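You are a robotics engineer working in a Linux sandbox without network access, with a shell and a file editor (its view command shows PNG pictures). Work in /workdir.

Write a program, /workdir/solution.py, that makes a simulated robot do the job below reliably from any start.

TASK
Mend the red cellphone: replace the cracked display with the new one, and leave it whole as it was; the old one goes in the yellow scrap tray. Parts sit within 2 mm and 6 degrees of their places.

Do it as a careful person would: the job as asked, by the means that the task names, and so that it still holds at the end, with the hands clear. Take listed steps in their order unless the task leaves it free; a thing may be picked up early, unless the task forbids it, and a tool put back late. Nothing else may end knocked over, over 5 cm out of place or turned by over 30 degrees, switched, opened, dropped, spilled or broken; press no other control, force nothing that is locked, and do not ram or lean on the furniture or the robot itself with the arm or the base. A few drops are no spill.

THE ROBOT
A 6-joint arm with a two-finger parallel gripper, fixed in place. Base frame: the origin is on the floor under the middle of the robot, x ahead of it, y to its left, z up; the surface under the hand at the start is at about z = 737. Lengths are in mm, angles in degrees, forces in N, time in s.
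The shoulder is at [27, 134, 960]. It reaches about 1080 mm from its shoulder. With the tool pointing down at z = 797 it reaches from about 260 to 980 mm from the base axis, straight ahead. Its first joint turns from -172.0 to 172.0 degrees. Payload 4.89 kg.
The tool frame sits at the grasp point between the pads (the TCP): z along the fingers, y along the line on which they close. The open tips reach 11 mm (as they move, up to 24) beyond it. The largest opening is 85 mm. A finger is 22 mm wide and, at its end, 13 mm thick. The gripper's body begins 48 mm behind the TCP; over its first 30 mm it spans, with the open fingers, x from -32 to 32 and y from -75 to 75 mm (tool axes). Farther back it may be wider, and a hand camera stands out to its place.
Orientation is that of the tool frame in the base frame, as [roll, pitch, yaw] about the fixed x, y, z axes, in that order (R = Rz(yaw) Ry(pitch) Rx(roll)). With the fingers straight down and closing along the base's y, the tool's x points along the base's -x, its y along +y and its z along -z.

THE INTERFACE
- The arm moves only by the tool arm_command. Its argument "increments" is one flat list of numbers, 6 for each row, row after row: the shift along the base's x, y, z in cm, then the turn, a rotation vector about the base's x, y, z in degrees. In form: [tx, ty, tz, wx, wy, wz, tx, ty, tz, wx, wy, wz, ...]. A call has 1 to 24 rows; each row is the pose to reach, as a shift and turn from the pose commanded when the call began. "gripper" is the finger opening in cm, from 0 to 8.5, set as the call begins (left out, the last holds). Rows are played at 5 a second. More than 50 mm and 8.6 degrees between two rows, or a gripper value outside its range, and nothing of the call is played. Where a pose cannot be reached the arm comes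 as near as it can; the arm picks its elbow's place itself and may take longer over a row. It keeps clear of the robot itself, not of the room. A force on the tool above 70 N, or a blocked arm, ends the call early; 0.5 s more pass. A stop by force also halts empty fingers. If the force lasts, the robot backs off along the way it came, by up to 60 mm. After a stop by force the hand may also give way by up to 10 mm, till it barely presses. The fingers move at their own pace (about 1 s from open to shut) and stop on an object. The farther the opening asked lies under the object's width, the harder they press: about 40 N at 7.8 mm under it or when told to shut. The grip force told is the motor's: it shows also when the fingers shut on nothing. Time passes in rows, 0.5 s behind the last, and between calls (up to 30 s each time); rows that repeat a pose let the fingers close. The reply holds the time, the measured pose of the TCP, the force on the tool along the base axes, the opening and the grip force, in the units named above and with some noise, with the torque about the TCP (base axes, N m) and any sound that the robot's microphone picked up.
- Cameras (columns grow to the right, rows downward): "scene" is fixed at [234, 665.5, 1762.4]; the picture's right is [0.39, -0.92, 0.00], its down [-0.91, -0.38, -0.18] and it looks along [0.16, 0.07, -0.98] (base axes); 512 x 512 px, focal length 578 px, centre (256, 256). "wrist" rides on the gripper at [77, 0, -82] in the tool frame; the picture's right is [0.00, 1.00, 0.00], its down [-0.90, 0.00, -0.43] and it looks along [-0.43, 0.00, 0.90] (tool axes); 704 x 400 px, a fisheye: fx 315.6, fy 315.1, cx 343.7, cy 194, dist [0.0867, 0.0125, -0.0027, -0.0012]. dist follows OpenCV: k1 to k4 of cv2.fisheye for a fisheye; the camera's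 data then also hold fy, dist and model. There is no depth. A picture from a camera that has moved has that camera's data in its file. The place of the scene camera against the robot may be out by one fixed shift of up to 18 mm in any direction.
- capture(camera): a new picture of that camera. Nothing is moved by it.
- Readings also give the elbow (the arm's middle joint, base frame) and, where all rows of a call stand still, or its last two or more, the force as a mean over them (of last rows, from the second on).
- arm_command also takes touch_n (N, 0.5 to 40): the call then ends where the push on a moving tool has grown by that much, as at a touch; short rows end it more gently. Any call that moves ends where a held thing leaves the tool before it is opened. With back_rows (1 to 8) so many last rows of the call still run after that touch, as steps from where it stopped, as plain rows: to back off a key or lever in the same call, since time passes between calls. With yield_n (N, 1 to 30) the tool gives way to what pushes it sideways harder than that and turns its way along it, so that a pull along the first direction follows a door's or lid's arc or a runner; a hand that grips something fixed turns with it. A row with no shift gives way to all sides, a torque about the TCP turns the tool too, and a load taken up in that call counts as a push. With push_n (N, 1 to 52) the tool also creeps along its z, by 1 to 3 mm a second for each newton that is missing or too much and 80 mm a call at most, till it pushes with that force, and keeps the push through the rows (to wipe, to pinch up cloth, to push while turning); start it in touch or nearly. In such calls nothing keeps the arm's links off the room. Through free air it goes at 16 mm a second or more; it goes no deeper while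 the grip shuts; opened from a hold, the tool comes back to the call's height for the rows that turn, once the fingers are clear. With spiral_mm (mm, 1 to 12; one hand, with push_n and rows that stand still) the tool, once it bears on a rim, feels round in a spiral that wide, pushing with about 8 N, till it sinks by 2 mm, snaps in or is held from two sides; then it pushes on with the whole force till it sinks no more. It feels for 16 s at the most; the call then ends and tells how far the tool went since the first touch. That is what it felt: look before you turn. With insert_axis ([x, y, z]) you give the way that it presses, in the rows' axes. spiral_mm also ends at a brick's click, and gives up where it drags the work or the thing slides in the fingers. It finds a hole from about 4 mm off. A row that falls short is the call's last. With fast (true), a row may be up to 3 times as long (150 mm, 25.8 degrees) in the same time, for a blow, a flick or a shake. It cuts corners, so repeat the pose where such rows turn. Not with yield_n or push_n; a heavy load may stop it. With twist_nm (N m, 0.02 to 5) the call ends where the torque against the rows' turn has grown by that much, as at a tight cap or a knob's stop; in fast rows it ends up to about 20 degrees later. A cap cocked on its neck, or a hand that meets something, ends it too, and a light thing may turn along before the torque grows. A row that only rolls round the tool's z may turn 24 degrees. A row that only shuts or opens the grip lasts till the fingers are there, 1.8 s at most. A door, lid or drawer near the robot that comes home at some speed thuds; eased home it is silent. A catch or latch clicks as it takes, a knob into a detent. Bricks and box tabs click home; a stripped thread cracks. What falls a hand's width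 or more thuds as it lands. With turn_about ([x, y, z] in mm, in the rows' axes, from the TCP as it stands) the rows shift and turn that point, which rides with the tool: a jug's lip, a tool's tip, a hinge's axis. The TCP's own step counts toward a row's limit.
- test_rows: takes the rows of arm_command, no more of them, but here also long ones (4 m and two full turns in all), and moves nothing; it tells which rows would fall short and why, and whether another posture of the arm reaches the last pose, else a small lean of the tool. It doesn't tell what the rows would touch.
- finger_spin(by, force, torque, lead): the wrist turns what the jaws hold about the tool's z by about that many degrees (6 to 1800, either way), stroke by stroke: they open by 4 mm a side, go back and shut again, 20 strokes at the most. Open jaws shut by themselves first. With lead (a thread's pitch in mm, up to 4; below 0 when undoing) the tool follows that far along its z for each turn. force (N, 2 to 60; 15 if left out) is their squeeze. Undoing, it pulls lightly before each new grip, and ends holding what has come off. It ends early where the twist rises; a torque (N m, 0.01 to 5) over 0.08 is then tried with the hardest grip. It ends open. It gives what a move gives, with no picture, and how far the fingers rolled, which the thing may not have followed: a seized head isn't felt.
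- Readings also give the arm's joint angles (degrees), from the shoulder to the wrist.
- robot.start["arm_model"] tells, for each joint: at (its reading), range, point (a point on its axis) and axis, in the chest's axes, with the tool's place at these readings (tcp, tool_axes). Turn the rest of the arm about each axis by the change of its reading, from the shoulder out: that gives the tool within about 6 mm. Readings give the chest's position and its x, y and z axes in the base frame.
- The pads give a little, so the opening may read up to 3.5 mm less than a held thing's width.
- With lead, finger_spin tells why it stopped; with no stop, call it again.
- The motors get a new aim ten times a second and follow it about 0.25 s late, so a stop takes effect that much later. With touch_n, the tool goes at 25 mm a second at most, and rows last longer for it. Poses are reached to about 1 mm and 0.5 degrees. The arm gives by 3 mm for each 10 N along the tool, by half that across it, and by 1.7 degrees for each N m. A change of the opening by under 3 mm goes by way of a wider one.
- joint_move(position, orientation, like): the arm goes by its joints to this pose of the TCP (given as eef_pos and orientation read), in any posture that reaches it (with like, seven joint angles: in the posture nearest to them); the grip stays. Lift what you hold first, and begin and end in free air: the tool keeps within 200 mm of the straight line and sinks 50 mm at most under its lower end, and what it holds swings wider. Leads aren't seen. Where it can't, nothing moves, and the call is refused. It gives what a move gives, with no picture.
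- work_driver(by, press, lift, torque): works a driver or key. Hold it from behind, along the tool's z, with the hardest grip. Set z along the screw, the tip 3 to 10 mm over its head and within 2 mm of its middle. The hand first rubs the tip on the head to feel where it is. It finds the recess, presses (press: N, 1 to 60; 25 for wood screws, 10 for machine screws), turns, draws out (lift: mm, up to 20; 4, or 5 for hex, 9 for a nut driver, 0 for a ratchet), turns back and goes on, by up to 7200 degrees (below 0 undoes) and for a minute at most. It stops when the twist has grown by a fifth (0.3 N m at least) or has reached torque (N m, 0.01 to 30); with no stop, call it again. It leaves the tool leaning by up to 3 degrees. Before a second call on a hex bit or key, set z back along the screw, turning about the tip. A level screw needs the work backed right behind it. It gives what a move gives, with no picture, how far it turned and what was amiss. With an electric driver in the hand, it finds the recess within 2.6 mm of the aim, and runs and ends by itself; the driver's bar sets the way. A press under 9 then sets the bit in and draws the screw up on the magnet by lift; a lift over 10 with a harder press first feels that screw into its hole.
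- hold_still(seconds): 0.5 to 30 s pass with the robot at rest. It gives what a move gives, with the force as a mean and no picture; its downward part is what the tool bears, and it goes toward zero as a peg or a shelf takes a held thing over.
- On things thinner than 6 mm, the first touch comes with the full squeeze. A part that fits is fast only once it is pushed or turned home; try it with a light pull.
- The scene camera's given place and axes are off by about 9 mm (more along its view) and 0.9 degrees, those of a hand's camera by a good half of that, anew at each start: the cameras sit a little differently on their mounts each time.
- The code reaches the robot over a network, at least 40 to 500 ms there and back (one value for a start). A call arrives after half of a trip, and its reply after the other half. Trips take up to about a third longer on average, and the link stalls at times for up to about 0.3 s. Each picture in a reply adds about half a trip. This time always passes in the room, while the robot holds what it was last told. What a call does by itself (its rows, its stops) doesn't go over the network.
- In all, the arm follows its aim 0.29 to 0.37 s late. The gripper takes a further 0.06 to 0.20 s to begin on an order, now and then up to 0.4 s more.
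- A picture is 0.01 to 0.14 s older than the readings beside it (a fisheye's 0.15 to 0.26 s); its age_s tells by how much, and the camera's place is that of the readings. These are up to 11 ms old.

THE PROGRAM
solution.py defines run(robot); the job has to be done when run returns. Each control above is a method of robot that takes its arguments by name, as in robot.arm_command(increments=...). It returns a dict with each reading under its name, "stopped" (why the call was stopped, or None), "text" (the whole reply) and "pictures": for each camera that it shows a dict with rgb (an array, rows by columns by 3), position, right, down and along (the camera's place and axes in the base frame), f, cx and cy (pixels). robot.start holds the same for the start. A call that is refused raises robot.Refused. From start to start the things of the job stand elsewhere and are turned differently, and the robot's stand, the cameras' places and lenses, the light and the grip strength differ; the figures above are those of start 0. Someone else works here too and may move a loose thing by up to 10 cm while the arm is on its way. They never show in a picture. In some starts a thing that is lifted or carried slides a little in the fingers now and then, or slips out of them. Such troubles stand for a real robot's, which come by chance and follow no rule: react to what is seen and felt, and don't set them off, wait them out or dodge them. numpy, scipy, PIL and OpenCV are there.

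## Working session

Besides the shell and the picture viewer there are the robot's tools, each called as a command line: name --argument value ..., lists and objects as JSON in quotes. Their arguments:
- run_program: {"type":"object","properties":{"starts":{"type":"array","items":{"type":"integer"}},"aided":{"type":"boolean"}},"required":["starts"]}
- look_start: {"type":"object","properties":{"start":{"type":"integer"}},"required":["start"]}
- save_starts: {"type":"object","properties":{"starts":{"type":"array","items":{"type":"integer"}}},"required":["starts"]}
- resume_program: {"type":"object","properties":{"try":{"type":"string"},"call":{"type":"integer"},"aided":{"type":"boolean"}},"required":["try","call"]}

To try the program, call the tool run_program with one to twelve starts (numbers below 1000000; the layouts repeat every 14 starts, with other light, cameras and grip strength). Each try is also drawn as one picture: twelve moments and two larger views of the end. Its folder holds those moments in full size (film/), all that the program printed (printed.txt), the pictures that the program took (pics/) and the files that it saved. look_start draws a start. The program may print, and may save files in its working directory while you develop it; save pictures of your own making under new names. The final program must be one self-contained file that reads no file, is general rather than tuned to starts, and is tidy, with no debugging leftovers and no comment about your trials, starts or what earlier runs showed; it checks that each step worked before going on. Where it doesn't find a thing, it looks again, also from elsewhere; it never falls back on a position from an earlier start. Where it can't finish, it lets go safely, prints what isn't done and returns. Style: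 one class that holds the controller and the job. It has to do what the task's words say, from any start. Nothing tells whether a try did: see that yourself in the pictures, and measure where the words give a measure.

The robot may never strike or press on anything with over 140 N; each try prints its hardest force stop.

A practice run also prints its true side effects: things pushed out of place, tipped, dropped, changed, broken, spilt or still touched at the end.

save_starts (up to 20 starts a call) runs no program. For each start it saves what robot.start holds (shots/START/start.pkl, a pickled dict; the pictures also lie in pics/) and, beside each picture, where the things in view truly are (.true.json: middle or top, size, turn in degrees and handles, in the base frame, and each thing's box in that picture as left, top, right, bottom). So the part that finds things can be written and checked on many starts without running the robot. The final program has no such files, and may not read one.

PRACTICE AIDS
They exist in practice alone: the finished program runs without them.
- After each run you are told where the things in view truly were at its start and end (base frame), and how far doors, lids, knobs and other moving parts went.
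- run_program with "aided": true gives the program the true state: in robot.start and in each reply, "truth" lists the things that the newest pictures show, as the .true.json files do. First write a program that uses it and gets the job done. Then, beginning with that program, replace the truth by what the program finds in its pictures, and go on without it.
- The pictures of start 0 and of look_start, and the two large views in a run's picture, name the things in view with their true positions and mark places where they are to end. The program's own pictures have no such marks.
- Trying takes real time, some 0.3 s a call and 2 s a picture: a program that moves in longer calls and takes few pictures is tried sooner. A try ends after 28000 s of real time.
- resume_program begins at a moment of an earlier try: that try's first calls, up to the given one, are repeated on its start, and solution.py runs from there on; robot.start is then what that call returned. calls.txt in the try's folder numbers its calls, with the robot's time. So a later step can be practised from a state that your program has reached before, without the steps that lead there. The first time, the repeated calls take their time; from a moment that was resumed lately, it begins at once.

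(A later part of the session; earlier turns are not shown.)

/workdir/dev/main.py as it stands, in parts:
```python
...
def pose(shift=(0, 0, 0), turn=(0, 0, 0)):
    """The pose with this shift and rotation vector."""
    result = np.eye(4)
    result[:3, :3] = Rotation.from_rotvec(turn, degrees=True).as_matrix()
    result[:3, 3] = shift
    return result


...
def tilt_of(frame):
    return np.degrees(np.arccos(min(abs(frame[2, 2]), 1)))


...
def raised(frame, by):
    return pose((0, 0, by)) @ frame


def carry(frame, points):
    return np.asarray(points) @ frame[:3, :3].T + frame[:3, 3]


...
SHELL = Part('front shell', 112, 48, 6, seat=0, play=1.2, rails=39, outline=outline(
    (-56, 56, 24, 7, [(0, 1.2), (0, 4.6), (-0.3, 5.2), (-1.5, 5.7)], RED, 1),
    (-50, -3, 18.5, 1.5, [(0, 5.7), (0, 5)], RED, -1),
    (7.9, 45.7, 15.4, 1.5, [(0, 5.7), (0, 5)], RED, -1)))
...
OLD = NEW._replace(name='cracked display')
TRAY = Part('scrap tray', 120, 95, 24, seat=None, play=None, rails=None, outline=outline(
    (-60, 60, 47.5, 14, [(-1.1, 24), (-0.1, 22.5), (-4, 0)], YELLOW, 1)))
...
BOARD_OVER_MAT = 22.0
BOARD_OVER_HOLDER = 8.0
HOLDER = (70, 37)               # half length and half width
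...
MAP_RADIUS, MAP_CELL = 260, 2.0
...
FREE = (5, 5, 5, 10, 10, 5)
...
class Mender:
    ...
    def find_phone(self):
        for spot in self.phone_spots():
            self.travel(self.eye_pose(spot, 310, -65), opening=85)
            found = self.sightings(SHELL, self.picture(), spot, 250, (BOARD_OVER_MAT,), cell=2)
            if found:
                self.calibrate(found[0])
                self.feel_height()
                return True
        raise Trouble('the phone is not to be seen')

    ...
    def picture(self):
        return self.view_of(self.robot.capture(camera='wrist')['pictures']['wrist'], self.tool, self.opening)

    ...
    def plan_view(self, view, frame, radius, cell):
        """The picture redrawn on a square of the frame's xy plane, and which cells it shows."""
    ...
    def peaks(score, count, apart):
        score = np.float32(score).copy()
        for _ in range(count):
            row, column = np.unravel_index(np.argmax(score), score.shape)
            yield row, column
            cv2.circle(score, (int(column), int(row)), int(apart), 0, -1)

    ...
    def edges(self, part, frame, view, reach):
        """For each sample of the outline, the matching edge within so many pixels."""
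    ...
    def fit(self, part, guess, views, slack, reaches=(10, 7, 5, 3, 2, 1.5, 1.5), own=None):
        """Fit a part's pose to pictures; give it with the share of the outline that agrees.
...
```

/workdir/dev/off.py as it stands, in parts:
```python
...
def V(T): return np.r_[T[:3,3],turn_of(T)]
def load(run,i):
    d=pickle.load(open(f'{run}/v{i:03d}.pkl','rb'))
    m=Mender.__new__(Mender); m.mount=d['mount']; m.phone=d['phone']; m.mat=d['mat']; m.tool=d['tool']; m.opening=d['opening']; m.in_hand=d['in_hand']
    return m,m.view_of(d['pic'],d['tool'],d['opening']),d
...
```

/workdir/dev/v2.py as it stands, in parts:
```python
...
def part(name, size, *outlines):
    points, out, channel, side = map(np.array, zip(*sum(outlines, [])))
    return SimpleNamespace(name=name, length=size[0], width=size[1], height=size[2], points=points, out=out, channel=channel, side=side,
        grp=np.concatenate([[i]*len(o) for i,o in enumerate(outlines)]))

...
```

```bash
cd /workdir && sed -n 420,880p dev/main.py
```

```text
        return abs(self.in_hand[1, 1]) > 0.7

    def look_in_hand(self):
        """Measure how the held part sits between the pads, where it can slide and pitch."""
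        slack = (3, 0.3, 3, 0.3, 6, 0.3) if self.held_across() else (0.3, 3, 3, 6, 0.3, 0.3)
        view = self.picture()
        fits = [self.fit(self.held, self.tool @ pose((x, 0, 0)) @ self.in_hand, [view], slack) for x in (0, -4, 4)]
        frame, quality = max(fits, key=lambda fit: fit[1])
        if quality > 0.5:
            self.in_hand = inv(self.tool) @ frame
        return quality > 0.5

    def lay(self):
        """Lay the held part flat on the mat, in line with the phone."""
        part = self.held
        for tries_left in (2, 1, 0):
            spot = self.free_spot(part)
            self.travel(raised(spot @ inv(self.in_hand), 30))
            self.look_in_hand()
            goal = spot @ inv(self.in_hand)
            tips = carry(goal, [(x, 0, finger_reach(self.span)) for x in (-11, 11)])
            goal = raised(goal, max(self.mat - tips[:, 2].min(), 0))
            self.move(raised(goal, 30))
            if not self.move(raised(goal, 7), step=4, touch_n=3):
                self.touch(14)
            if self.tool[2, 3] - goal[2, 3] < 4.5 or not tries_left:
                break
            self.block(self.clutter, spot, part.length / 2 + 10, part.width / 2 + 10)
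        self.release()

    def drop_in_tray(self, tray):
        goal = self.facing(raised(tray, TRAY_FLOOR + finger_reach(self.span)) @ pose(turn=(0, 0, 90)))
        self.travel(raised(goal, 45) @ pose((-20, 0, 0)))
        if self.fit(TRAY, tray, [self.picture()], (3, 3, 1, 0.1, 0.1, 2))[1] < 0.45:
            raise Trouble('the tray is not where it was seen')
        self.travel(raised(goal, 7))
        self.touch(14)
        if self.tool[2, 3] - goal[2, 3] > 8:
            raise Trouble('the floor of the tray is not where it was seen')
        self.release()

    def insert(self, part):
        """Set the held part into its seat and let go. Tells whether that worked."""
        square = self.in_hand.copy()
        self.travel(raised(self.home(part) @ inv(square), 14))
        if not self.look_in_hand():
            return False
        slid = inv(square) @ self.in_hand
        if norm(turn_of(slid)) > 2.5 or abs(slid[2, 3]) > 2 or abs(slid[0, 3]) > 8:
            return False
        # Where the picture and the grip nearly agree, their mean is best; a slide shows only in the picture.
        square[::2, 3] = (self.in_hand[:3, 3] + np.clip((square - self.in_hand)[:3, 3] / 2, -0.6, 0.6))[::2]
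        goal = self.home(part) @ inv(square)
        self.settle(raised(goal, 8), tolerance=1)
        self.settle(raised(goal, 5.5), tolerance=0.6)
        self.touch(9)
        # Under a light load, work the part toward its place till it sinks in.
        for nudge in range(24):
            error = (self.tool @ square - self.home(part))[:3, 3]
            sunk = error[2] < part.play
            if self.latched or sunk and abs(error @ goal[:3, 0]) < 0.6:
                self.release()
                return True
            feel = 0 if sunk else nudge // 6 * 0.3
            wish = goal[:3, :2] @ (feel * np.cos(2.4 * nudge), feel * np.sin(2.4 * nudge))
            step = 0.6 * (wish - error)
            step[2] = np.clip(0.3 * (self.load - (1 if sunk else 2.5)), -1, 1.5)
            self.shift(step, hold=3)
        return False

    def press(self, part):
        """Press a part home by its side rails. Tells whether it snapped in."""
        top = raised(self.facing(self.home(part)), part.height + finger_reach(part.rails))
        self.travel(raised(top, 6), opening=part.rails)
        self.settle(raised(top, 5), tolerance=0.7)
        self.touch(8)
        if self.tool[2, 3] - top[2, 3] < 2:
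            for _ in range(8):
                if self.latched or self.load > 15:
                    break
                self.shift((0, 0, -1), step=0.5, hold=3)
        self.move(raised(top, 10), step=4)
        return self.latched

    def release(self):
        part, self.held = self.held, None
        self.where[part.name] = self.tool @ self.in_hand
        self.grip(self.span + 5.5)
        self.shift((0, 0, 14), step=4)

    def let_go(self):
        if self.held is not None:
            self.lay()

    # ---------------------------------------------------------------- finding things

    def phone_spots(self):
        """Where to look for the phone: red on blue in the scene picture, then all along the table."""
        picture = self.robot.capture(camera='scene')['pictures']['scene']
        view = self.view_of(picture, self.camera_of(picture) @ inv(self.mount))
        cell, radius = 5, 950
        levels, seen = self.plan_view(view, pose((0, 0, self.mat + BOARD_OVER_MAT)), radius, cell)
        red = np.clip(levels[..., RED] - 2 * np.abs(levels[..., YELLOW]), 0, None) * seen
        blue = np.clip(np.minimum(-levels[..., RED], -levels[..., YELLOW]), 0, None) * seen
        score = cv2.GaussianBlur(red, (0, 0), 15 / cell) * cv2.GaussianBlur(blue, (0, 0), 25 / cell)
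        spots = [np.multiply(peak, cell) - radius for peak in self.peaks(score, 3, 120 // cell)]
        spots += [650 * np.array([np.cos(angle), np.sin(angle)]) for angle in np.radians((0, 30, 60, -30, -60))]
        return [pose((*spot, self.mat), (0, 0, np.degrees(np.arctan2(*spot[::-1]))))
                for spot in spots if 300 < norm(spot) < radius]

    def calibrate(self, guess):
        """Fit the phone's pose and the camera's mount to views from all round the phone."""
        views, own = [], []
        twist = self.twist(self.facing(guess))
        turns = [np.clip(twist - np.copysign(by, twist), -130, 130) - twist for by in (180, 90)]
        for turn, side, height in ((turns[0], 0, 75), (turns[1], 0, 65), (0, 75, 80), (0, -75, 80), (0, 0, 55)):
            spot = self.facing(raised(guess, SHELL.height))
            self.travel(spot @ pose(turn=(0, 0, -turn)) @ pose((-22, side, -height)), hold=2)
            views.append(self.picture())
            found = self.sightings(SHELL, views[-1], guess, 40, (guess[2, 3] - self.mat,), cell=2)
            if not found:
                raise Trouble('the phone is not where it was seen')
            own.append(found[0])
            guess = flat(found[0], found[0][2, 3])
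        mount = self.mount
        self.phone, quality = self.fit(SHELL, guess, views, LEVEL, (20, 4, 2, 1.5, 1.5), own)
        if quality < 0.8:
            self.mount = mount
            raise Trouble('the views of the phone disagree')
        self.phone = flat(self.phone, self.phone[2, 3])
        self.mat = self.phone[2, 3] - BOARD_OVER_MAT

    def overviews(self, turn):
        """Pictures that together show the mat around the phone."""
        for ahead in (-95, 80):
            self.travel(self.facing(flat(self.phone, self.mat) @ pose(turn=(0, 0, turn)))
                        @ pose((-ahead, 0, -240)), opening=85, hold=2)
            yield self.picture()

    def locate(self, part, views=()):
        """Measure a thing's pose: where it was last, or else wherever the overviews show it."""
        def guesses():
            if part.name in self.where:
                yield self.where[part.name]
            for batch in (views, self.overviews(0), self.overviews(90)):
                for view in batch:
                    cell = 2 if part.length > 100 else 1
                    yield from self.sightings(part, view, self.phone, MAP_RADIUS, (2,), cell)
                    if part is not TRAY and batch is not views:
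                        yield from self.sightings(part, view, self.phone, 100, (13, 25), cell)

        for guess in guesses():
            frame = self.inspect(part, guess)
            if frame is not None:
                if part is BEZEL and frame[:3, 0] @ self.where[part.name][:3, 0] < 0:
                    frame = frame @ pose(turn=(0, 0, 180))   # its two ends look alike
                self.where[part.name] = frame
                return frame
        raise Trouble(f'the {part.name} is not to be seen')

    def inspect(self, part, guess):
        """The pose of a thing near a guess, from two close views; None if it isn't there."""
        views = []
        for side in (35, -35):
            self.travel(self.eye_pose(guess, part.height + 35 + 0.45 * part.length, 22, side), opening=85, hold=2)
            views.append(self.picture())
            frame, quality = self.fit(part, guess, views, FREE if len(views) == 2 else (5, 5, 1, 10, 10, 5))
            if quality < 0.7 and len(views) == 1:
                heights = (0,) if part is TRAY else (1, 7, 15, 25)
                found = self.sightings(part, views[0], guess, 60, heights, 1)
                if not found:
                    return None
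                frame = found[0]
            guess = frame
        if quality < 0.7 or part in (NEW, OLD) and self.cracked(frame, views) != (part is OLD):
            return None
        ground = self.ground(frame[:3, 3])
        if self.rests(frame, ground):
            return self.fit(part, flat(frame, ground), views, RESTING, (3, 2, 1.5))[0]
        return frame

    def eye_pose(self, frame, height, ahead, side=0):
        eye = self.facing(flat(frame, frame[2, 3])) @ pose((-ahead, 0, -height))
        eye[:2, 3] *= min(VIEW_RADIUS / norm(eye[:2, 3]), 1)
        return eye @ pose((0, side, 0))

    def cracked(self, frame, views):
        """Whether thin bright lines run over a display's glass."""
        scores = []
        for view in views:
            glass = self.plan_view(view, frame @ pose((3, 0, NEW.height)), 11, 0.4)[0][..., LIGHT]
            lines = cv2.morphologyEx(cv2.GaussianBlur(glass, (0, 0), 1), cv2.MORPH_TOPHAT, np.ones((7, 7), np.uint8))
            scores.append(np.percentile(lines, 93))
        return np.mean(scores) > 9

    # ---------------------------------------------------------------- seeing

    @staticmethod
    def camera_of(picture):
        camera = pose(picture['position'])
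        axes = np.column_stack([picture['right'], picture['down'], picture['along']])
        camera[:3, :3] = Rotation.from_matrix(axes).as_matrix()
        return camera

    @staticmethod
    def view_of(picture, tool, opening=None):
        return View(np.float32(picture['rgb']) @ CHANNELS.T, picture, tool, opening)

    def picture(self):
        return self.view_of(self.robot.capture(camera='wrist')['pictures']['wrist'], self.tool, self.opening)

    def project(self, view, points):
        lens = view.lens
        local = carry(inv(view.tool @ self.mount), points)
        off_axis = np.hypot(local[..., 0], local[..., 1]) + 1e-9
        angle = np.arctan2(off_axis, local[..., 2])
        if lens.get('model') == 'fisheye':
            spread = angle * np.polyval([*lens['dist'][::-1], 1], np.minimum(angle, 1.4) ** 2)
        else:
            spread = np.tan(np.minimum(angle, 1.5))
        focal = lens['f'], lens.get('fy', lens['f'])
        return local[..., :2] * (spread / off_axis)[..., None] * focal + (lens['cx'], lens['cy'])

    def visible(self, view, points):
        """Which points lie in the picture and not behind the fingers."""
        pixels = self.project(view, points)
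        rows, columns = view.levels.shape[:2]
        inside = ((pixels > 4) & (pixels < (columns - 5, rows - 16))).all(-1)
        if view.opening is None:
            return inside
        eye = self.mount[:3, 3]
        ray = carry(inv(view.tool), points) - eye
        ahead = np.maximum(-ray[..., 0], 1e-6)
        enters, leaves = (eye[0] - 13) / ahead, np.minimum((eye[0] + 13) / ahead, 1)
        hidden = ((enters < 1) & (eye[2] + enters * ray[..., 2] < finger_reach(view.opening) + 2)
                  & (np.abs(eye[1] + leaves * ray[..., 1]) > view.opening / 2 + 1.5))
        return inside & ~hidden

    def plan_view(self, view, frame, radius, cell):
        """The picture redrawn on a square of the frame's xy plane, and which cells it shows."""
        span = np.arange(-radius, radius + cell / 2, cell)
        points = carry(frame, np.stack(np.meshgrid(span, span, [0], indexing='ij'), -1)[:, :, 0])
        pixels = np.float32(self.project(view, points))
        levels = cv2.remap(view.levels, pixels[..., 0], pixels[..., 1], cv2.INTER_LINEAR,
                           borderMode=cv2.BORDER_REPLICATE)
        return levels, self.visible(view, points)

    @staticmethod
    def peaks(score, count, apart):
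        score = np.float32(score).copy()
        for _ in range(count):
            row, column = np.unravel_index(np.argmax(score), score.shape)
            yield row, column
            cv2.circle(score, (int(column), int(row)), int(apart), 0, -1)

    def sightings(self, part, view, near, radius, heights, cell):
        """Poses at which a part's outline fits one picture, best first."""
        fits = [self.fit(part, guess, [view], (5, 5, 5, 10, 10, 5), (6, 4, 3, 2, 1.5)) for height in heights
                for guess in self.search(part, view, (*near[:2, 3], self.mat + height), radius, cell)]
        return [frame for frame, quality in sorted(fits, key=lambda fit: -fit[1]) if quality > 0.7]

    def search(self, part, view, centre, radius, cell):
        """Slide and turn a part's outline over a level plane; give the best matches."""
        points, outward, channels, sides = part.outline
        margin = int(np.hypot(part.length, part.width) / 2 / cell) + 2
        half = int(radius / cell)
        levels, seen = self.plan_view(view, pose(np.add(centre, (0, 0, part.height))), (half + margin) * cell, cell)
        slopes = np.stack(np.gradient(cv2.GaussianBlur(levels, (0, 0), 0.9), axis=(0, 1)))
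        slopes *= seen[..., None] / (np.hypot(*slopes) + 2)
        slopes = np.ascontiguousarray(np.moveaxis(slopes, 3, 1))
        size = 2 * half + 1
        best, best_yaw = np.zeros((2, size, size), np.float32)
        for yaw in range(0, 360, 4):
            turned = pose(turn=(0, 0, yaw))
            fields = np.tensordot(np.float32(turned[:2, :2].T), slopes, 1)
            cells = np.int32(np.rint(carry(turned, points[:, 0]) / cell)) + margin
            score = np.zeros_like(best)
            for (row, column, _), out, channel, side in zip(cells, outward, channels, sides):
                patch = fields[abs(out[1]), channel, row:row + size, column:column + size]
                (np.subtract if side * out.sum() > 0 else np.add)(score, patch, out=score)
            best_yaw[score > best] = yaw
            best = np.maximum(best, score)
        return [pose(np.add(centre, ((row - half) * cell, (column - half) * cell, 0)), (0, 0, best_yaw[row, column]))
                for row, column in self.peaks(best, 5, 12 / cell)]

    def edges(self, part, frame, view, reach):
        """For each sample of the outline, the matching edge within so many pixels."""
        local, outward, channels, sides = part.outline
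        index = np.arange(len(local))
        points, outward = carry(frame, local), outward @ frame[:3, :3].T
        pixels = self.project(view, points)
        along = self.project(view, points[:, 0] + np.cross(frame[:3, 2], outward)) - pixels[:, 0]
        along /= norm(along, axis=1, keepdims=True) + 1e-9
        normals = along[:, ::-1] * (1, -1)
        normals *= np.sign(np.sum(normals * (self.project(view, points[:, 0] + outward) - pixels[:, 0]), 1))[:, None]
        rim = np.argmax(sides[:, None] * np.sum(pixels * normals[:, None], 2), 1)
        pixels = pixels[index, rim]
        steps = np.arange(-reach - 0.5, reach + 0.51, 0.25)
        taps = (pixels[:, None, None] + steps[:, None, None] * normals[:, None, None]
                + np.arange(-2, 3)[:, None] * along[:, None, None])
        taps = np.float32(taps.reshape(len(local), -1, 2))
        levels = cv2.remap(view.levels, taps[..., 0], taps[..., 1], cv2.INTER_CUBIC)[index, :, channels]
        levels = levels.reshape(len(local), len(steps), -1).mean(2)
        slope = sides[:, None] * (levels[:, :-4] - levels[:, 4:])
        before, peak, after, steps = slope[:, :-2], slope[:, 1:-1], slope[:, 2:], steps[3:-3]
        score = ((peak >= before) & (peak > after) & (peak > 3)) * np.abs(peak) * np.exp(-2 * (steps / reach) ** 2)
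        best = np.argmax(score, 1)
        before, peak, after = before[index, best], peak[index, best], after[index, best]
        seen = self.visible(view, points[index, rim])
        weights = seen * (score[index, best] > 0) * np.clip(peak / 15, 0, 1)
        offsets = (weights > 0) * (steps[best] + (before - after) / 8 / np.minimum(before - 2 * peak + after, -1e-6))
        return Edges(local[index, rim], pixels + offsets[:, None] * normals, normals, weights, seen)

    def fit(self, part, guess, views, slack, reaches=(10, 7, 5, 3, 2, 1.5, 1.5), own=None):
        """Fit a part's pose to pictures; give it with the share of the outline that agrees.

        With the pose that each view shows on its own, the camera's mount is fitted too.
        """
        slack = np.array(slack + MOUNT if own else slack, float)
        mount, calibrating = self.mount, bool(own)

        def place(state):
            change = state * slack
            if calibrating:
                self.mount = mount @ pose(change[6:9], change[9:])
            return guess @ pose(change[:3], change[3:6])

        def errors(state):
            frame = place(state)
            return np.concatenate([np.sum((self.project(view, carry(frame, e.points)) - e.pixels) * e.normals, 1)
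                                   for view, e in zip(views, found)])

        state = np.zeros(len(slack))
        for reach in reaches:
            frames = own or [place(state)] * len(views)
            found = [self.edges(part, frame, view, 2 if own else reach) for frame, view in zip(frames, views)]
            own = None
            weights, error = np.concatenate([e.weights for e in found]), errors(state)
            slopes = np.column_stack([(errors(state + d) - error) / 1e-3 for d in np.eye(len(state)) * 1e-3])
            step = np.zeros(len(state))
            for scale in reach * np.array([1, 0.6, 0.4, 0.3, 0.3]):
                weighted = slopes.T * weights / (1 + ((error + slopes @ step) / scale) ** 2) ** 2
                step = -np.linalg.solve(weighted @ slopes + np.eye(len(state)), weighted @ error + state)
            state = state + step
        agree = np.sum(weights * (np.abs(errors(state)) < 1.2))
        return place(state), agree / max(sum(e.seen.sum() for e in found), 0.6 * len(weights))

    # ---------------------------------------------------------------- moving

    def note(self, reply):
        self.tool = pose(reply['eef_pos'])
        self.tool[:3, :3] = Rotation.from_euler('xyz', reply['orientation'], degrees=True).as_matrix()
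        self.opening = reply['opening']
        self.load = reply.get('mean force', reply['force'])[2]

    def command(self, rows, opening=None, **options):
        """Play rows of (shift, turn). Tells whether a touch ended them."""
        if opening is not None:
            options['gripper'] = opening / 10
        rows = np.array(rows, float)
        reply = self.robot.arm_command(increments=self.increments(rows), **options)
        self.note(reply)
        stopped, fell_short = reply['stopped'], 'out of reach' in reply['text']
        aim = pose(turn=rows[-1, 3:]) @ self.aim
        aim[:3, 3] = self.aim[:3, 3] + rows[-1, :3]
        if norm(turn_of(aim @ inv(self.tool))) > 0.9:
            aim[:3, :3] = self.tool[:3, :3]
        self.aim = self.tool if stopped or fell_short or 'push_n' in options else aim
        heard = str(reply.get('heard', ''))
        if 'snap' in heard or 'pop' in heard:
            self.latched = heard.rfind('snap') > heard.rfind('pop')
        if self.held is not None and (self.opening < self.span - 2.5 or 'left the tool' in (stopped or '')):
            part, self.held = self.held, None
            fallen = self.tool @ self.in_hand
            self.where[part.name] = flat(fallen, self.ground(fallen[:3, 3]))
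            raise Trouble(f'the {part.name} slipped out of the fingers')
        if fell_short or stopped and 'touch_n' not in options:
            raise Trouble(stopped or 'the arm does not reach that far')
        return bool(stopped)

    @staticmethod
    def increments(rows):
        return np.divide(rows, (10, 10, 10, 1, 1, 1)).ravel().tolist()

    def grip(self, opening):
        self.command(np.zeros((3, 6)), opening)

    def shift(self, by, step=20, hold=0, **options):
        count = max(1, int(np.ceil(norm(by) / step)))
        shares = np.minimum(np.arange(1, count + hold + 1) / count, 1)
        return self.command(np.outer(shares, (*by, 0, 0, 0)), **options)

    def touch(self, depth):
        """Creep along the fingers till something is felt."""
        return self.shift(self.tool[:3, 2] * depth, step=max(0.8, depth / 23), touch_n=2)

    @staticmethod
    def twist(tool):
        """How far the wrist is turned from its middle, where the camera is toward the base."""
        return wrap(yaw_of(tool @ DOWN) - bearing_of(tool))

    def facing(self, frame):
        """The tool pointing down on a frame, in line with it, with the wrist the less turned."""
        return min((frame @ pose(turn=(0, 0, flip)) @ DOWN for flip in (0, 180)), key=lambda t: abs(self.twist(t)))

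    def way_to(self, goal):
        """Shift, lean and spin about the fingers that lead to a pose and keep the wrist within its range."""
        spin = self.twist(self.aim) - self.twist(goal) + wrap(bearing_of(self.aim) - bearing_of(goal))
        spin = spin * self.aim[:3, 2]
        return (goal - self.aim)[:3, 3], turn_of(goal @ inv(pose(turn=spin) @ self.aim)), spin

    def reachable(self, goal):
        row = np.concatenate(self.way_to(goal)[:2])
        return 'every row is in reach' in self.robot.test_rows(increments=self.increments(row))['text']

    def move(self, goal, step=20, hold=1, **options):
        """Go straight to a pose. Tells whether a touch ended the move."""
        shift, lean, spin = self.way_to(goal)
        count = max(1, int(np.ceil(max(norm(shift) / step, (norm(spin) + norm(lean)) / 7.5))))
        path = [pose(shift * share, lean * share) @ pose(turn=spin * share)
                for share in np.minimum(np.arange(count + hold + 1) / count, 1)]
        for start in range(0, count + hold, 20):
            first, *others = path[start:start + 21]
            if self.command([(*(point - first)[:3, 3], *turn_of(point @ inv(first))) for point in others], **options):
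                return True
        return False

    def lower(self, goal):
        if self.move(goal, step=4, touch_n=4):
            raise Trouble('something is in the way')

    def settle(self, goal, tolerance=0.8):
        """Go to a near pose and repeat that till the arm is measured there."""
        for _ in range(10):
            if np.abs(goal[:3, 3] - self.tool[:3, 3]).max() < tolerance:
                return
            lag = (self.tool - self.aim)[:3, 3]
            self.aim = pose(0.15 * lag) @ self.aim
            self.move(pose(-0.35 * lag) @ goal, step=4)

    def travel(self, goal, opening=None, hold=1):
        """Go to a pose by a way that clears the phone and the tray."""
        def clear(tool):
            return self.mat + BOARD_OVER_MAT + 36 + max(tilt_of(tool), tilt_of(goal))

        if self.aim[2, 3] < clear(self.tool) - 1:
            self.shift((0, 0, clear(self.tool) - self.aim[2, 3]), step=10)
        lift = max(clear(goal) - goal[2, 3], 0)
        self.move(raised(goal, lift), step=40 if self.held is None else 18, hold=hold, opening=opening)
        if lift > 0:
            if lift > 6:
                self.settle(raised(goal, lift), tolerance=1.5)
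            self.lower(goal)


def run(robot):
    Mender(robot).run()
```

```bash
cd /workdir && cat dev/debug.py dev/drop.py dev/off.py dev/show.py dev/sm.sh dev/lg.sh; ls runs | tail -20
```

```text
# ---- development wrapper
import pickle, time
np.set_printoptions(precision=2, suppress=True, linewidth=220)
def V(T): return np.r_[T[:3,3], turn_of(T)]
class Dbg(Mender):
    npic=0; ncall=0
    def command(s, rows, opening=None, **k):
        touch_n=k.get('touch_n')
        try: return super().command(rows, opening, **k)
        finally:
            r=s.last
            s.log('   cmd t',r['clock'],'n',len(rows),'p',r['eef_pos'],'o',r['orientation'],'aim',s.aim[:3,3],'F',r.get('mean force',r['force']),'op',r['opening'],r['finger_force'],'T' if touch_n else '',(r['stopped'] or '')[:70],r.get('heard',''))
    def log(s,*a):
        with open('log.txt','a') as f: print(*a,file=f)
    def note(s, reply): s.last=reply; super().note(reply)
    def picture(s):
        r=s.robot.capture(camera='wrist'); s.npic+=1
        pickle.dump(dict(pic=r['pictures']['wrist'],tool=s.tool,opening=s.opening,mount=s.mount,phone=s.phone,mat=s.mat,in_hand=s.in_hand,truth=r.get('truth')),open(f'v{s.npic:03d}.pkl','wb'))
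        t=r.get('truth') or []; t=t['things'] if isinstance(t,dict) else t
        s.log('  PIC',s.npic,[(x['name'][:5],x['centre'],x['yaw'],x['tilt']) for x in t if 'display' in x['name'] or 'shell' in x['name']])
        return s.view_of(r['pictures']['wrist'], s.tool, s.opening)
    def fit(s,part,guess,views,*a,**k):
        T,q=super().fit(part,guess,views,*a,**k); s.lastq=q
        if q>0.6 or len(views)>1: s.log('     fit',part.name,len(views),V(T),'q%.2f'%q)
        return T,q
    def look_in_hand(s):
        h=s.in_hand; ok=super().look_in_hand(); s.log('  INHAND',s.held.name,ok,V(inv(h)@s.in_hand),s.in_hand[:3,3]); return ok
    def locate(s,part,*a):
        T=super().locate(part,*a); s.log(' LOC',part.name,V(T),'q%.2f'%s.lastq,s.last['clock']); return T
    def feel_height(s):
        z=s.phone[2,3]; super().feel_height(); s.log(' PHONE',V(s.phone),'vision z %.2f'%z)
    def free_spot(s,part):
        T=super().free_spot(part); s.log(' SPOT',part.name,V(T)); cv2.imwrite('clutter.png',s.clutter*255); return T
    def work(s,name,step):
        def logged():
            try: return step()
            except Exception as e: s.log(' TROUBLE',e); raise
        s.log('STEP',name,s.last['clock'],'cpu',round(time.process_time())); return super().work(name,logged)
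    def pick(s,part,f):
        s.log(' PICK',part.name); r=super().pick(part,f); s.log(' PICKED',r); return r
    def drag(s,part,f):
        s.log(' DRAG',part.name); super().drag(part,f); s.log(' DRAGGED',s.drags[-1])
    def insert(s,part):
        s.log(' INSERT',part.name); r=super().insert(part); s.log(' INSERTED',r,s.latched); return r
    def press(s,part):
        s.log(' PRESS',part.name); r=super().press(part); s.log(' PRESSED',r); return r
def run(robot):
    Dbg(robot).run()


# ---- drop tests
PLANS = {   # layout key (tray xy rounded) is not used; the plan is drawn from the first reading
}
class Drop(Dbg):
    """Lets the held part fall at chosen places, once for each part and direction."""
    def __init__(s, robot):
        super().__init__(robot)
        s.rng=np.random.default_rng(int(abs(np.asarray(robot.start['pictures']['wrist']['rgb'],int).sum()))+SALT)
        s.dropped=set()
    def travel(s, goal, opening=None, hold=1):
        key=(s.held.name, s.stepname) if s.held is not None else None
        if key and key not in s.dropped and norm((goal-s.aim)[:2,3])>50:
            s.dropped.add(key)
            if s.rng.random()<PROB:
                f=s.rng.uniform(0.1,0.9)
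                a=s.aim.copy(); a[2,3]=max(a[2,3],s.mat+58)
                g=flat(a@DOWN,0)@DOWN if tilt_of(a)>3 else a.copy()
                g[:2,3]=a[:2,3]+f*(goal-a)[:2,3]; g[2,3]=s.mat+58
                super().travel(g)
                part,s.held=s.held,None
                fallen=s.tool@s.in_hand
                s.log(' DROP',part.name,V(fallen))
                s.grip(s.span+8)
                s.where[part.name]=flat(fallen,s.ground(fallen[:3,3]))
                raise Trouble('test drop of '+part.name)
        return super().travel(goal,opening,hold)
    def work(s,name,step):
        s.stepname=name; return super().work(name,step)
SALT,PROB=0,0.6
def run(robot):
    Drop(robot).run()
import sys,pickle,re,numpy as np,cv2
sys.path.insert(0,'/workdir/dev')
import main as M
from main import *
np.set_printoptions(precision=2,suppress=True,linewidth=200)
def V(T): return np.r_[T[:3,3],turn_of(T)]
def load(run,i):
    d=pickle.load(open(f'{run}/v{i:03d}.pkl','rb'))
    m=Mender.__new__(Mender); m.mount=d['mount']; m.phone=d['phone']; m.mat=d['mat']; m.tool=d['tool']; m.opening=d['opening']; m.in_hand=d['in_hand']
    return m,m.view_of(d['pic'],d['tool'],d['opening']),d
def locs(run,name):
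    """(last pic index, pose) for each LOC of name"""
    out=[];k=0
    for l in open(f'{run}/log.txt'):
        if l.startswith('  PIC '): k=int(l.split()[1])
        if l.startswith(' LOC '+name):
            v=[float(x) for x in re.search(r'\[(.*)\]',l).group(1).split()]
            out.append((k,pose(v[:3],v[3:])))
    return out
import sys,pickle,numpy as np,cv2
run=sys.argv[1]; ids=[int(a) for a in sys.argv[2:]]
ims=[]
for i in ids:
    d=pickle.load(open(f'{run}/v{i:03d}.pkl','rb')); im=np.ascontiguousarray(d['pic']['rgb'][...,::-1]); cv2.putText(im,str(i),(8,24),0,0.8,(0,255,255),2); ims.append(im)
while len(ims)%2: ims.append(ims[0]*0)
cv2.imwrite('/tmp/show.png',np.vstack([np.hstack(ims[i:i+2]) for i in range(0,len(ims),2)]))
#!/bin/bash
for r in "$@"; do echo "== $r"; grep -E 'STEP|LOC|PICKED|INHAND|INSERTED|PRESSED|SPOT|TROUBLE|PHONE|DRAGGED|DROP' $r/log.txt | sed 's/  */ /g; s/cracked display/old/; s/new display/new/; s/front shell/shell/; s/scrap tray/tray/' | cut -c1-110; done
#!/bin/bash
# compact log
grep -v '     fit' $1/log.txt | sed 's/stopped in row/STOP/; s/: the force on the tool changed by as much.*//; s/aim \[[^]]*\]//; s/   cmd t//' | cut -c1-${2:-150}
017_start25
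018_start16
019_start15
019_start16
019_start17
019_start18
019_start19
019_start21
019_start22
019_start24
019_start26
019_start27
020_start18
020_start22
021_start28
021_start30
021_start32
021_start33
021_start35
021_start37
```

```bash
cd /workdir && cp dev/main.py dev/main_v2.py && cp dev/main.py solution.py && dev/sm.sh runs/021_start33 | sed -n 1,40p; grep -n 'PIC' runs/021_start33/log.txt | sed -n 20,34p | cut -c1-220
```

```text
== runs/021_start33
STEP find the phone 0.0 cpu 0
 PHONE [350.12 699.89 759.03 0. 0. -0.12] vision z 756.36
STEP find the new, the tray and room to work 35.9 cpu 3
 LOC tray [482.26 568.21 737.03 -0. -0. 101.63] q1.00 51.7
 LOC new [305.84 817.58 743.65 -0.42 -0.23 -8.74] q1.00 61.6
STEP take the shell off 61.6 cpu 6
 LOC shell [349.77 699.94 759.03 0. -0. -0.11] q0.99 66.9
 PICKED False
 SPOT shell [333.88 585.93 737.03 0. 0. -0.12]
 DROP shell [339.42 612.98 774.23 0.2 -0.2 0. ]
 TROUBLE test drop of shell
 LOC shell [339.43 613.21 737.03 0. -0. -0.24] q1.00 96.0
STEP take the bezel off 96.0 cpu 7
 LOC bezel [375.23 699.99 759.03 -0. -0. -0.01] q0.97 101.8
 PICKED True
 SPOT bezel [474.09 687.63 737.03 0. 0. -0.12]
 INHAND bezel True [ 0.66 0.06 -0.71 0. 0.84 -0.04] [-0.4 0.06 23.38]
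 LOC bezel [473.71 687.35 737.03 0. 0. -0.66] q1.00 139.1
STEP put the old in the tray 139.1 cpu 7
 LOC tray [482.28 568.12 737.03 0. -0. 101.65] q1.00 146.9
 LOC old [375.55 699.91 759.04 0. -0. -0.04] q0.99 154.9
 PICKED True
 DROP old [451.02 623.26 772.23 -0.1 -0.2 0.2 ]
 TROUBLE test drop of old
 LOC tray [482.17 568.05 737.04 -0. 0. 101.63] q0.92 181.7
 TROUBLE the old is not to be seen
 LOC tray [482.13 568.06 737.03 -0. 0. 101.71] q0.94 268.8
 TROUBLE the old is not to be seen
 LOC tray [482.38 568.19 737.03 -0. 0. 101.62] q0.89 352.4
 TROUBLE the old is not to be seen
 LOC tray [482.15 568.16 737.03 -0. -0. 101.62] q0.95 432.9
 TROUBLE the old is not to be seen
 LOC tray [482.14 567.94 737.03 0. -0. 101.66] q0.95 516.9
 TROUBLE the old is not to be seen
 LOC tray [482.37 568.04 737.04 -0. -0. 101.59] q0.95 610.3
 TROUBLE the old is not to be seen
 LOC tray [482.26 568.19 737.03 -0. -0. 101.65] q0.95 694.2
 TROUBLE the old is not to be seen
 LOC tray [482.07 568.06 737.03 -0. -0. 101.63] q0.96 776.0
91:  PIC 18 [('new d', [306.0, 818.0, 746.0], -99.0, 0), ('displ', [375.0, 700.0, 761.0], -90.0, 0), ('red f', [339.0, 613.0, 740.0], -90.0, 0), ('crack', [375.0, 700.0, 761.0], -90.0, 0)]
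95: PICK bezel
102: PICKED True
106:  PIC 19 [('new d', [306.0, 818.0, 746.0], -99.0, 0), ('displ', [476.0, 688.0, 768.0], -90.0, 0), ('red f', [339.0, 613.0, 740.0], -90.0, 0), ('crack', [375.0, 700.0, 761.0], -90.0, 0)]
118:  PIC 20 [('new d', [306.0, 818.0, 746.0], -99.0, 0), ('displ', [474.0, 687.0, 739.0], -90.0, 0), ('red f', [339.0, 613.0, 740.0], -90.0, 0), ('crack', [375.0, 700.0, 761.0], -90.0, 0)]
121:  PIC 21 [('new d', [306.0, 818.0, 746.0], -99.0, 0), ('displ', [474.0, 687.0, 739.0], -90.0, 0), ('red f', [339.0, 613.0, 740.0], -90.0, 0), ('crack', [375.0, 700.0, 761.0], -90.0, 0)]
127:  PIC 22 [('new d', [306.0, 818.0, 746.0], -99.0, 0), ('displ', [474.0, 687.0, 739.0], -90.0, 0), ('red f', [339.0, 613.0, 740.0], -90.0, 0), ('crack', [375.0, 700.0, 761.0], -90.0, 0)]
130:  PIC 23 [('new d', [306.0, 818.0, 746.0], -99.0, 0), ('displ', [474.0, 687.0, 739.0], -90.0, 0), ('red f', [339.0, 613.0, 740.0], -90.0, 0), ('crack', [375.0, 700.0, 761.0], -90.0, 0)]
135:  PIC 24 [('new d', [306.0, 818.0, 746.0], -99.0, 0), ('displ', [474.0, 687.0, 739.0], -90.0, 0), ('red f', [339.0, 613.0, 740.0], -90.0, 0), ('crack', [375.0, 700.0, 761.0], -90.0, 0)]
138:  PIC 25 [('new d', [306.0, 818.0, 746.0], -99.0, 0), ('displ', [474.0, 687.0, 739.0], -90.0, 0), ('red f', [339.0, 613.0, 740.0], -90.0, 0), ('crack', [375.0, 700.0, 761.0], -90.0, 0)]
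142: PICK cracked display
149: PICKED True
156:  PIC 26 [('new d', [306.0, 818.0, 746.0], -99.0, 0), ('displ', [474.0, 687.0, 739.0], -90.0, 0), ('red f', [339.0, 613.0, 740.0], -90.0, 0), ('crack', [454.0, 630.0, 753.0], -78.0, 60)]
159:  PIC 27 [('new d', [306.0, 818.0, 746.0], -99.0, 0), ('displ', [474.0, 687.0, 739.0], -90.0, 0), ('red f', [339.0, 613.0, 740.0], -90.0, 0), ('crack', [454.0, 630.0, 753.0], -78.0, 60)]
164:  PIC 28 [('new d', [306.0, 818.0, 746.0], -99.0, 0), ('displ', [474.0, 687.0, 739.0], -90.0, 0), ('red f', [339.0, 613.0, 740.0], -90.0, 0), ('crack', [454.0, 630.0, 753.0], -78.0, 60)]
```

run_program --starts '[100,101]'

```text
start 100: the program ran to its end; ended at 343 s after 222 calls; force stops 0; side effects: none; picture: runs/022_start100/film.png
truly, at the start (base frame, mm): keypad middle [323.0, 700.0, 762.0], turned -90.0 degrees; new display middle [324.0, 808.0, 744.0], turned -53.0 degrees; cellphone body middle [350.0, 700.0, 756.0], turned -90.0 degrees; red front shell middle [350.0, 700.0, 762.0], turned -90.0 degrees; cracked display middle [375.0, 700.0, 761.0], turned -90.0 degrees; scrap top [402.0, 580.0, 741.0], turned -105.0 degrees
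truly, at the end (base frame, mm): keypad middle [323.0, 700.0, 762.0], turned -90.0 degrees; new display middle [374.0, 700.0, 761.0], turned -90.0 degrees; cellphone body middle [350.0, 700.0, 756.0], turned -90.0 degrees; display bezel middle [375.0, 700.0, 761.0], turned -90.0 degrees; red front shell middle [350.0, 700.0, 762.0], turned -90.0 degrees; cracked display middle [402.0, 578.0, 742.0], turned -106.0 degrees; scrap top [402.0, 580.0, 741.0], turned -105.0 degrees; yellow scrap tray middle [402.0, 580.0, 749.0], turned -105.0 degrees; pink cloth middle [533.0, 363.0, 752.0]; orange cloth middle [349.0, 309.0, 749.0]; leaflet middle [764.0, 719.0, 868.0], turned -88.0 degrees; yellow neck ring middle [552.0, 193.0, 740.0], turned -90.0 degrees
The phone is mended and the cracked display is in the tray.

start 101: the program ran to its end; ended at 324 s after 212 calls; force stops 0; side effects: none; picture: runs/022_start101/film.png
truly, at the start (base frame, mm): keypad middle [323.0, 700.0, 762.0], turned -90.0 degrees; new display middle [325.0, 829.0, 745.0], turned -90.0 degrees; cellphone body middle [350.0, 700.0, 756.0], turned -90.0 degrees; red front shell middle [350.0, 700.0, 762.0], turned -90.0 degrees; cracked display middle [375.0, 700.0, 761.0], turned -90.0 degrees; scrap top [346.0, 565.0, 741.0], turned -96.0 degrees; orange cloth middle [349.0, 309.0, 749.0]; yellow scrap tray middle [346.0, 565.0, 749.0], turned -96.0 degrees; pink cloth middle [534.0, 363.0, 752.0]
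truly, at the end (base frame, mm): keypad middle [324.0, 700.0, 762.0], turned -90.0 degrees; new display middle [375.0, 700.0, 761.0], turned -90.0 degrees; cellphone body middle [350.0, 700.0, 756.0], turned -90.0 degrees; red front shell middle [350.0, 700.0, 762.0], turned -90.0 degrees; cracked display middle [343.0, 562.0, 742.0], turned -128.0 degrees; scrap top [346.0, 565.0, 741.0], turned -96.0 degrees; yellow scrap tray middle [346.0, 565.0, 749.0], turned -96.0 degrees; orange cloth middle [349.0, 309.0, 749.0]; pink cloth middle [534.0, 363.0, 752.0]; leaflet middle [731.0, 678.0, 868.0], turned -79.0 degrees
put the cracked display in the scrap tray: the cracked display slipped out of the fingers
The phone is mended and the cracked display is in the tray.
```

```bash
cd /workdir && python - <<'EOF'
import re
s=open('dev/main.py').read()
old=s[s.index("    def sightings(self"):s.index("    def edges(self")]
new='''    def planes(self, near, *heights):
        return [pose((*near[:2, 3], self.mat + height)) for height in heights]

    def slopes(self, near):
        """Planes in which a part that fell near this place may lean on a rim of the holder or the tray."""
        rims = ((raised(self.phone, -BOARD_OVER_HOLDER), HOLDER, (45, 70)),
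                (raised(self.where[TRAY.name], TRAY.height), (TRAY.length / 2, TRAY.width / 2), (45, 70, -45, -70)))
        for (rim, half, angles), quarter in product(rims, range(4)):
            side, (ahead, across) = rim @ pose(turn=(0, 0, 90 * quarter)), np.roll(half, quarter)
            x, y, _ = carry(inv(side), near[:3, 3])
            if abs(x - ahead) < 45 and abs(y) < across + 30:
                yield from (side @ pose((ahead, y, 0), (0, angle, 0)) for angle in angles)

    def sightings(self, part, view, planes, radius, cell):
        """Poses at which a part's outline fits one picture, best first."""
        fits = [self.fit(part, guess, [view], FREE, (6, 4, 3, 2, 1.5))
                for plane in planes for guess in self.search(part, view, plane, radius, cell)]
        return [frame for frame, quality in sorted(fits, key=lambda fit: -fit[1]) if quality > 0.7]

    def search(self, part, view, plane, radius, cell):
        """Slide and turn a part's outline over a plane; give the best matches."""
        points, outward, channels, sides = part.outline
        margin = int(np.hypot(part.length, part.width) / 2 / cell) + 2
        half = int(radius / cell)
        levels, seen = self.plan_view(view, plane @ pose((0, 0, part.height)), (half + margin) * cell, cell)
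        rises = np.stack(np.gradient(cv2.GaussianBlur(levels, (0, 0), 0.9), axis=(0, 1)))
        rises *= seen[..., None] / (np.hypot(*rises) + 2)
        rises = np.ascontiguousarray(np.moveaxis(rises, 3, 1))
        size = 2 * half + 1
        best, best_yaw = np.zeros((2, size, size), np.float32)
        for yaw in range(0, 360, 4):
            turned = pose(turn=(0, 0, yaw))
            fields = np.tensordot(np.float32(turned[:2, :2].T), rises, 1)
            cells = np.int32(np.rint(carry(turned, points[:, 0]) / cell)) + margin
            score = np.zeros_like(best)
            for (row, column, _), out, channel, side in zip(cells, outward, channels, sides):
                patch = fields[abs(out[1]), channel, row:row + size, column:column + size]
                (np.subtract if side * out.sum() > 0 else np.add)(score, patch, out=score)
            best_yaw[score > best] = yaw
            best = np.maximum(best, score)
        return [plane @ pose(((row - half) * cell, (column - half) * cell, 0), (0, 0, best_yaw[row, column]))
                for row, column in self.peaks(best, 5, 12 / cell)]

'''
s=s.replace(old,new)
s=s.replace("self.sightings(SHELL, self.picture(), spot, 250, (BOARD_OVER_MAT,), cell=2)","self.sightings(SHELL, self.picture(), self.planes(spot, BOARD_OVER_MAT), 250, cell=2)")
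s=s.replace("self.sightings(SHELL, views[-1], guess, 40, (guess[2, 3] - self.mat,), cell=2)","self.sightings(SHELL, views[-1], [pose(guess[:3, 3])], 40, cell=2)")
s=s.replace("self.sightings(part, view, self.phone, MAP_RADIUS, (2,), cell)","self.sightings(part, view, self.planes(self.phone, 2), MAP_RADIUS, cell)")
s=s.replace("self.sightings(part, view, self.phone, 100, (13, 25), cell)","self.sightings(part, view, self.planes(self.phone, 13, 25), 100, cell)")
s=s.replace("self.sightings(part, views[0], guess, 60, heights, 1)","self.sightings(part, views[0], self.planes(guess, *heights), 60, 1)")
open('dev/main.py','w').write(s)
EOF
cat > dev/t30.py <<'EOF'
from off import *
import time
run='runs/021_start33'
near=pose((451,623,737))
for i in range(26,36):
    m,v,d=load(run,i); m.where={TRAY.name:pose((482.2,568.1,737),(0,0,101.6))}
    t=time.time(); pl=list(m.slopes(near))
    fits=[m.fit(OLD,g,[v],FREE,(6,4,3,2,1.5)) for p in pl for g in m.search(OLD,v,p,50,1)]
    fits.sort(key=lambda f:-f[1])
    print(i,V(d['tool'])[:3],len(pl),'%.1fs'%(time.time()-t),[(f[:3,3].round(),round(tilt_of(f)),round(q,2)) for f,q in fits[:2]])
EOF
cd /workdir && python dev/t30.py; python dev/show.py runs/021_start33 26 27 28 29
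```

```text
26 [445.3 582.2 850.4] 8 2.2s [(array([488., 599., 793.]), 44, np.float64(0.42)), (array([383., 640., 795.]), 45, np.float64(0.4))]
27 [514.8 597.1 850.9] 8 2.1s [(array([422., 667., 783.]), 72, np.float64(0.48)), (array([503., 603., 792.]), 45, np.float64(0.41))]
28 [473.  657.3 796.5] 8 1.9s [(array([453., 630., 755.]), 58, np.float64(0.91)), (array([456., 626., 752.]), 70, np.float64(0.61))]
29 [258.  697.8 978. ] 8 2.0s [(array([453., 629., 755.]), 58, np.float64(0.58)), (array([451., 629., 755.]), 57, np.float64(0.56))]
30 [332.6 850.3 801.9] 8 2.0s [(array([507., 598., 796.]), 45, np.float64(0.0)), (array([507., 598., 796.]), 45, np.float64(0.0))]
31 [322.7 780.8 803.3] 8 1.9s [(array([439., 665., 731.]), 44, np.float64(0.45)), (array([493., 668., 727.]), 46, np.float64(0.44))]
32 [344.2 738.4 800. ] 8 2.2s [(array([492., 669., 725.]), 44, np.float64(0.37)), (array([448., 674., 724.]), 45, np.float64(0.34))]
33 [342.8 737.2 806.3] 8 2.1s [(array([497., 615., 720.]), 70, np.float64(0.4)), (array([491., 669., 726.]), 45, np.float64(0.37))]
34 [356.4 729.7 806.9] 8 2.0s [(array([481., 634., 748.]), 77, np.float64(0.47)), (array([499., 615., 715.]), 70, np.float64(0.43))]
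35 [428.8 696.9 976.9] 8 3.1s [(array([454., 629., 755.]), 57, np.float64(0.74)), (array([453., 629., 755.]), 58, np.float64(0.74))]
```

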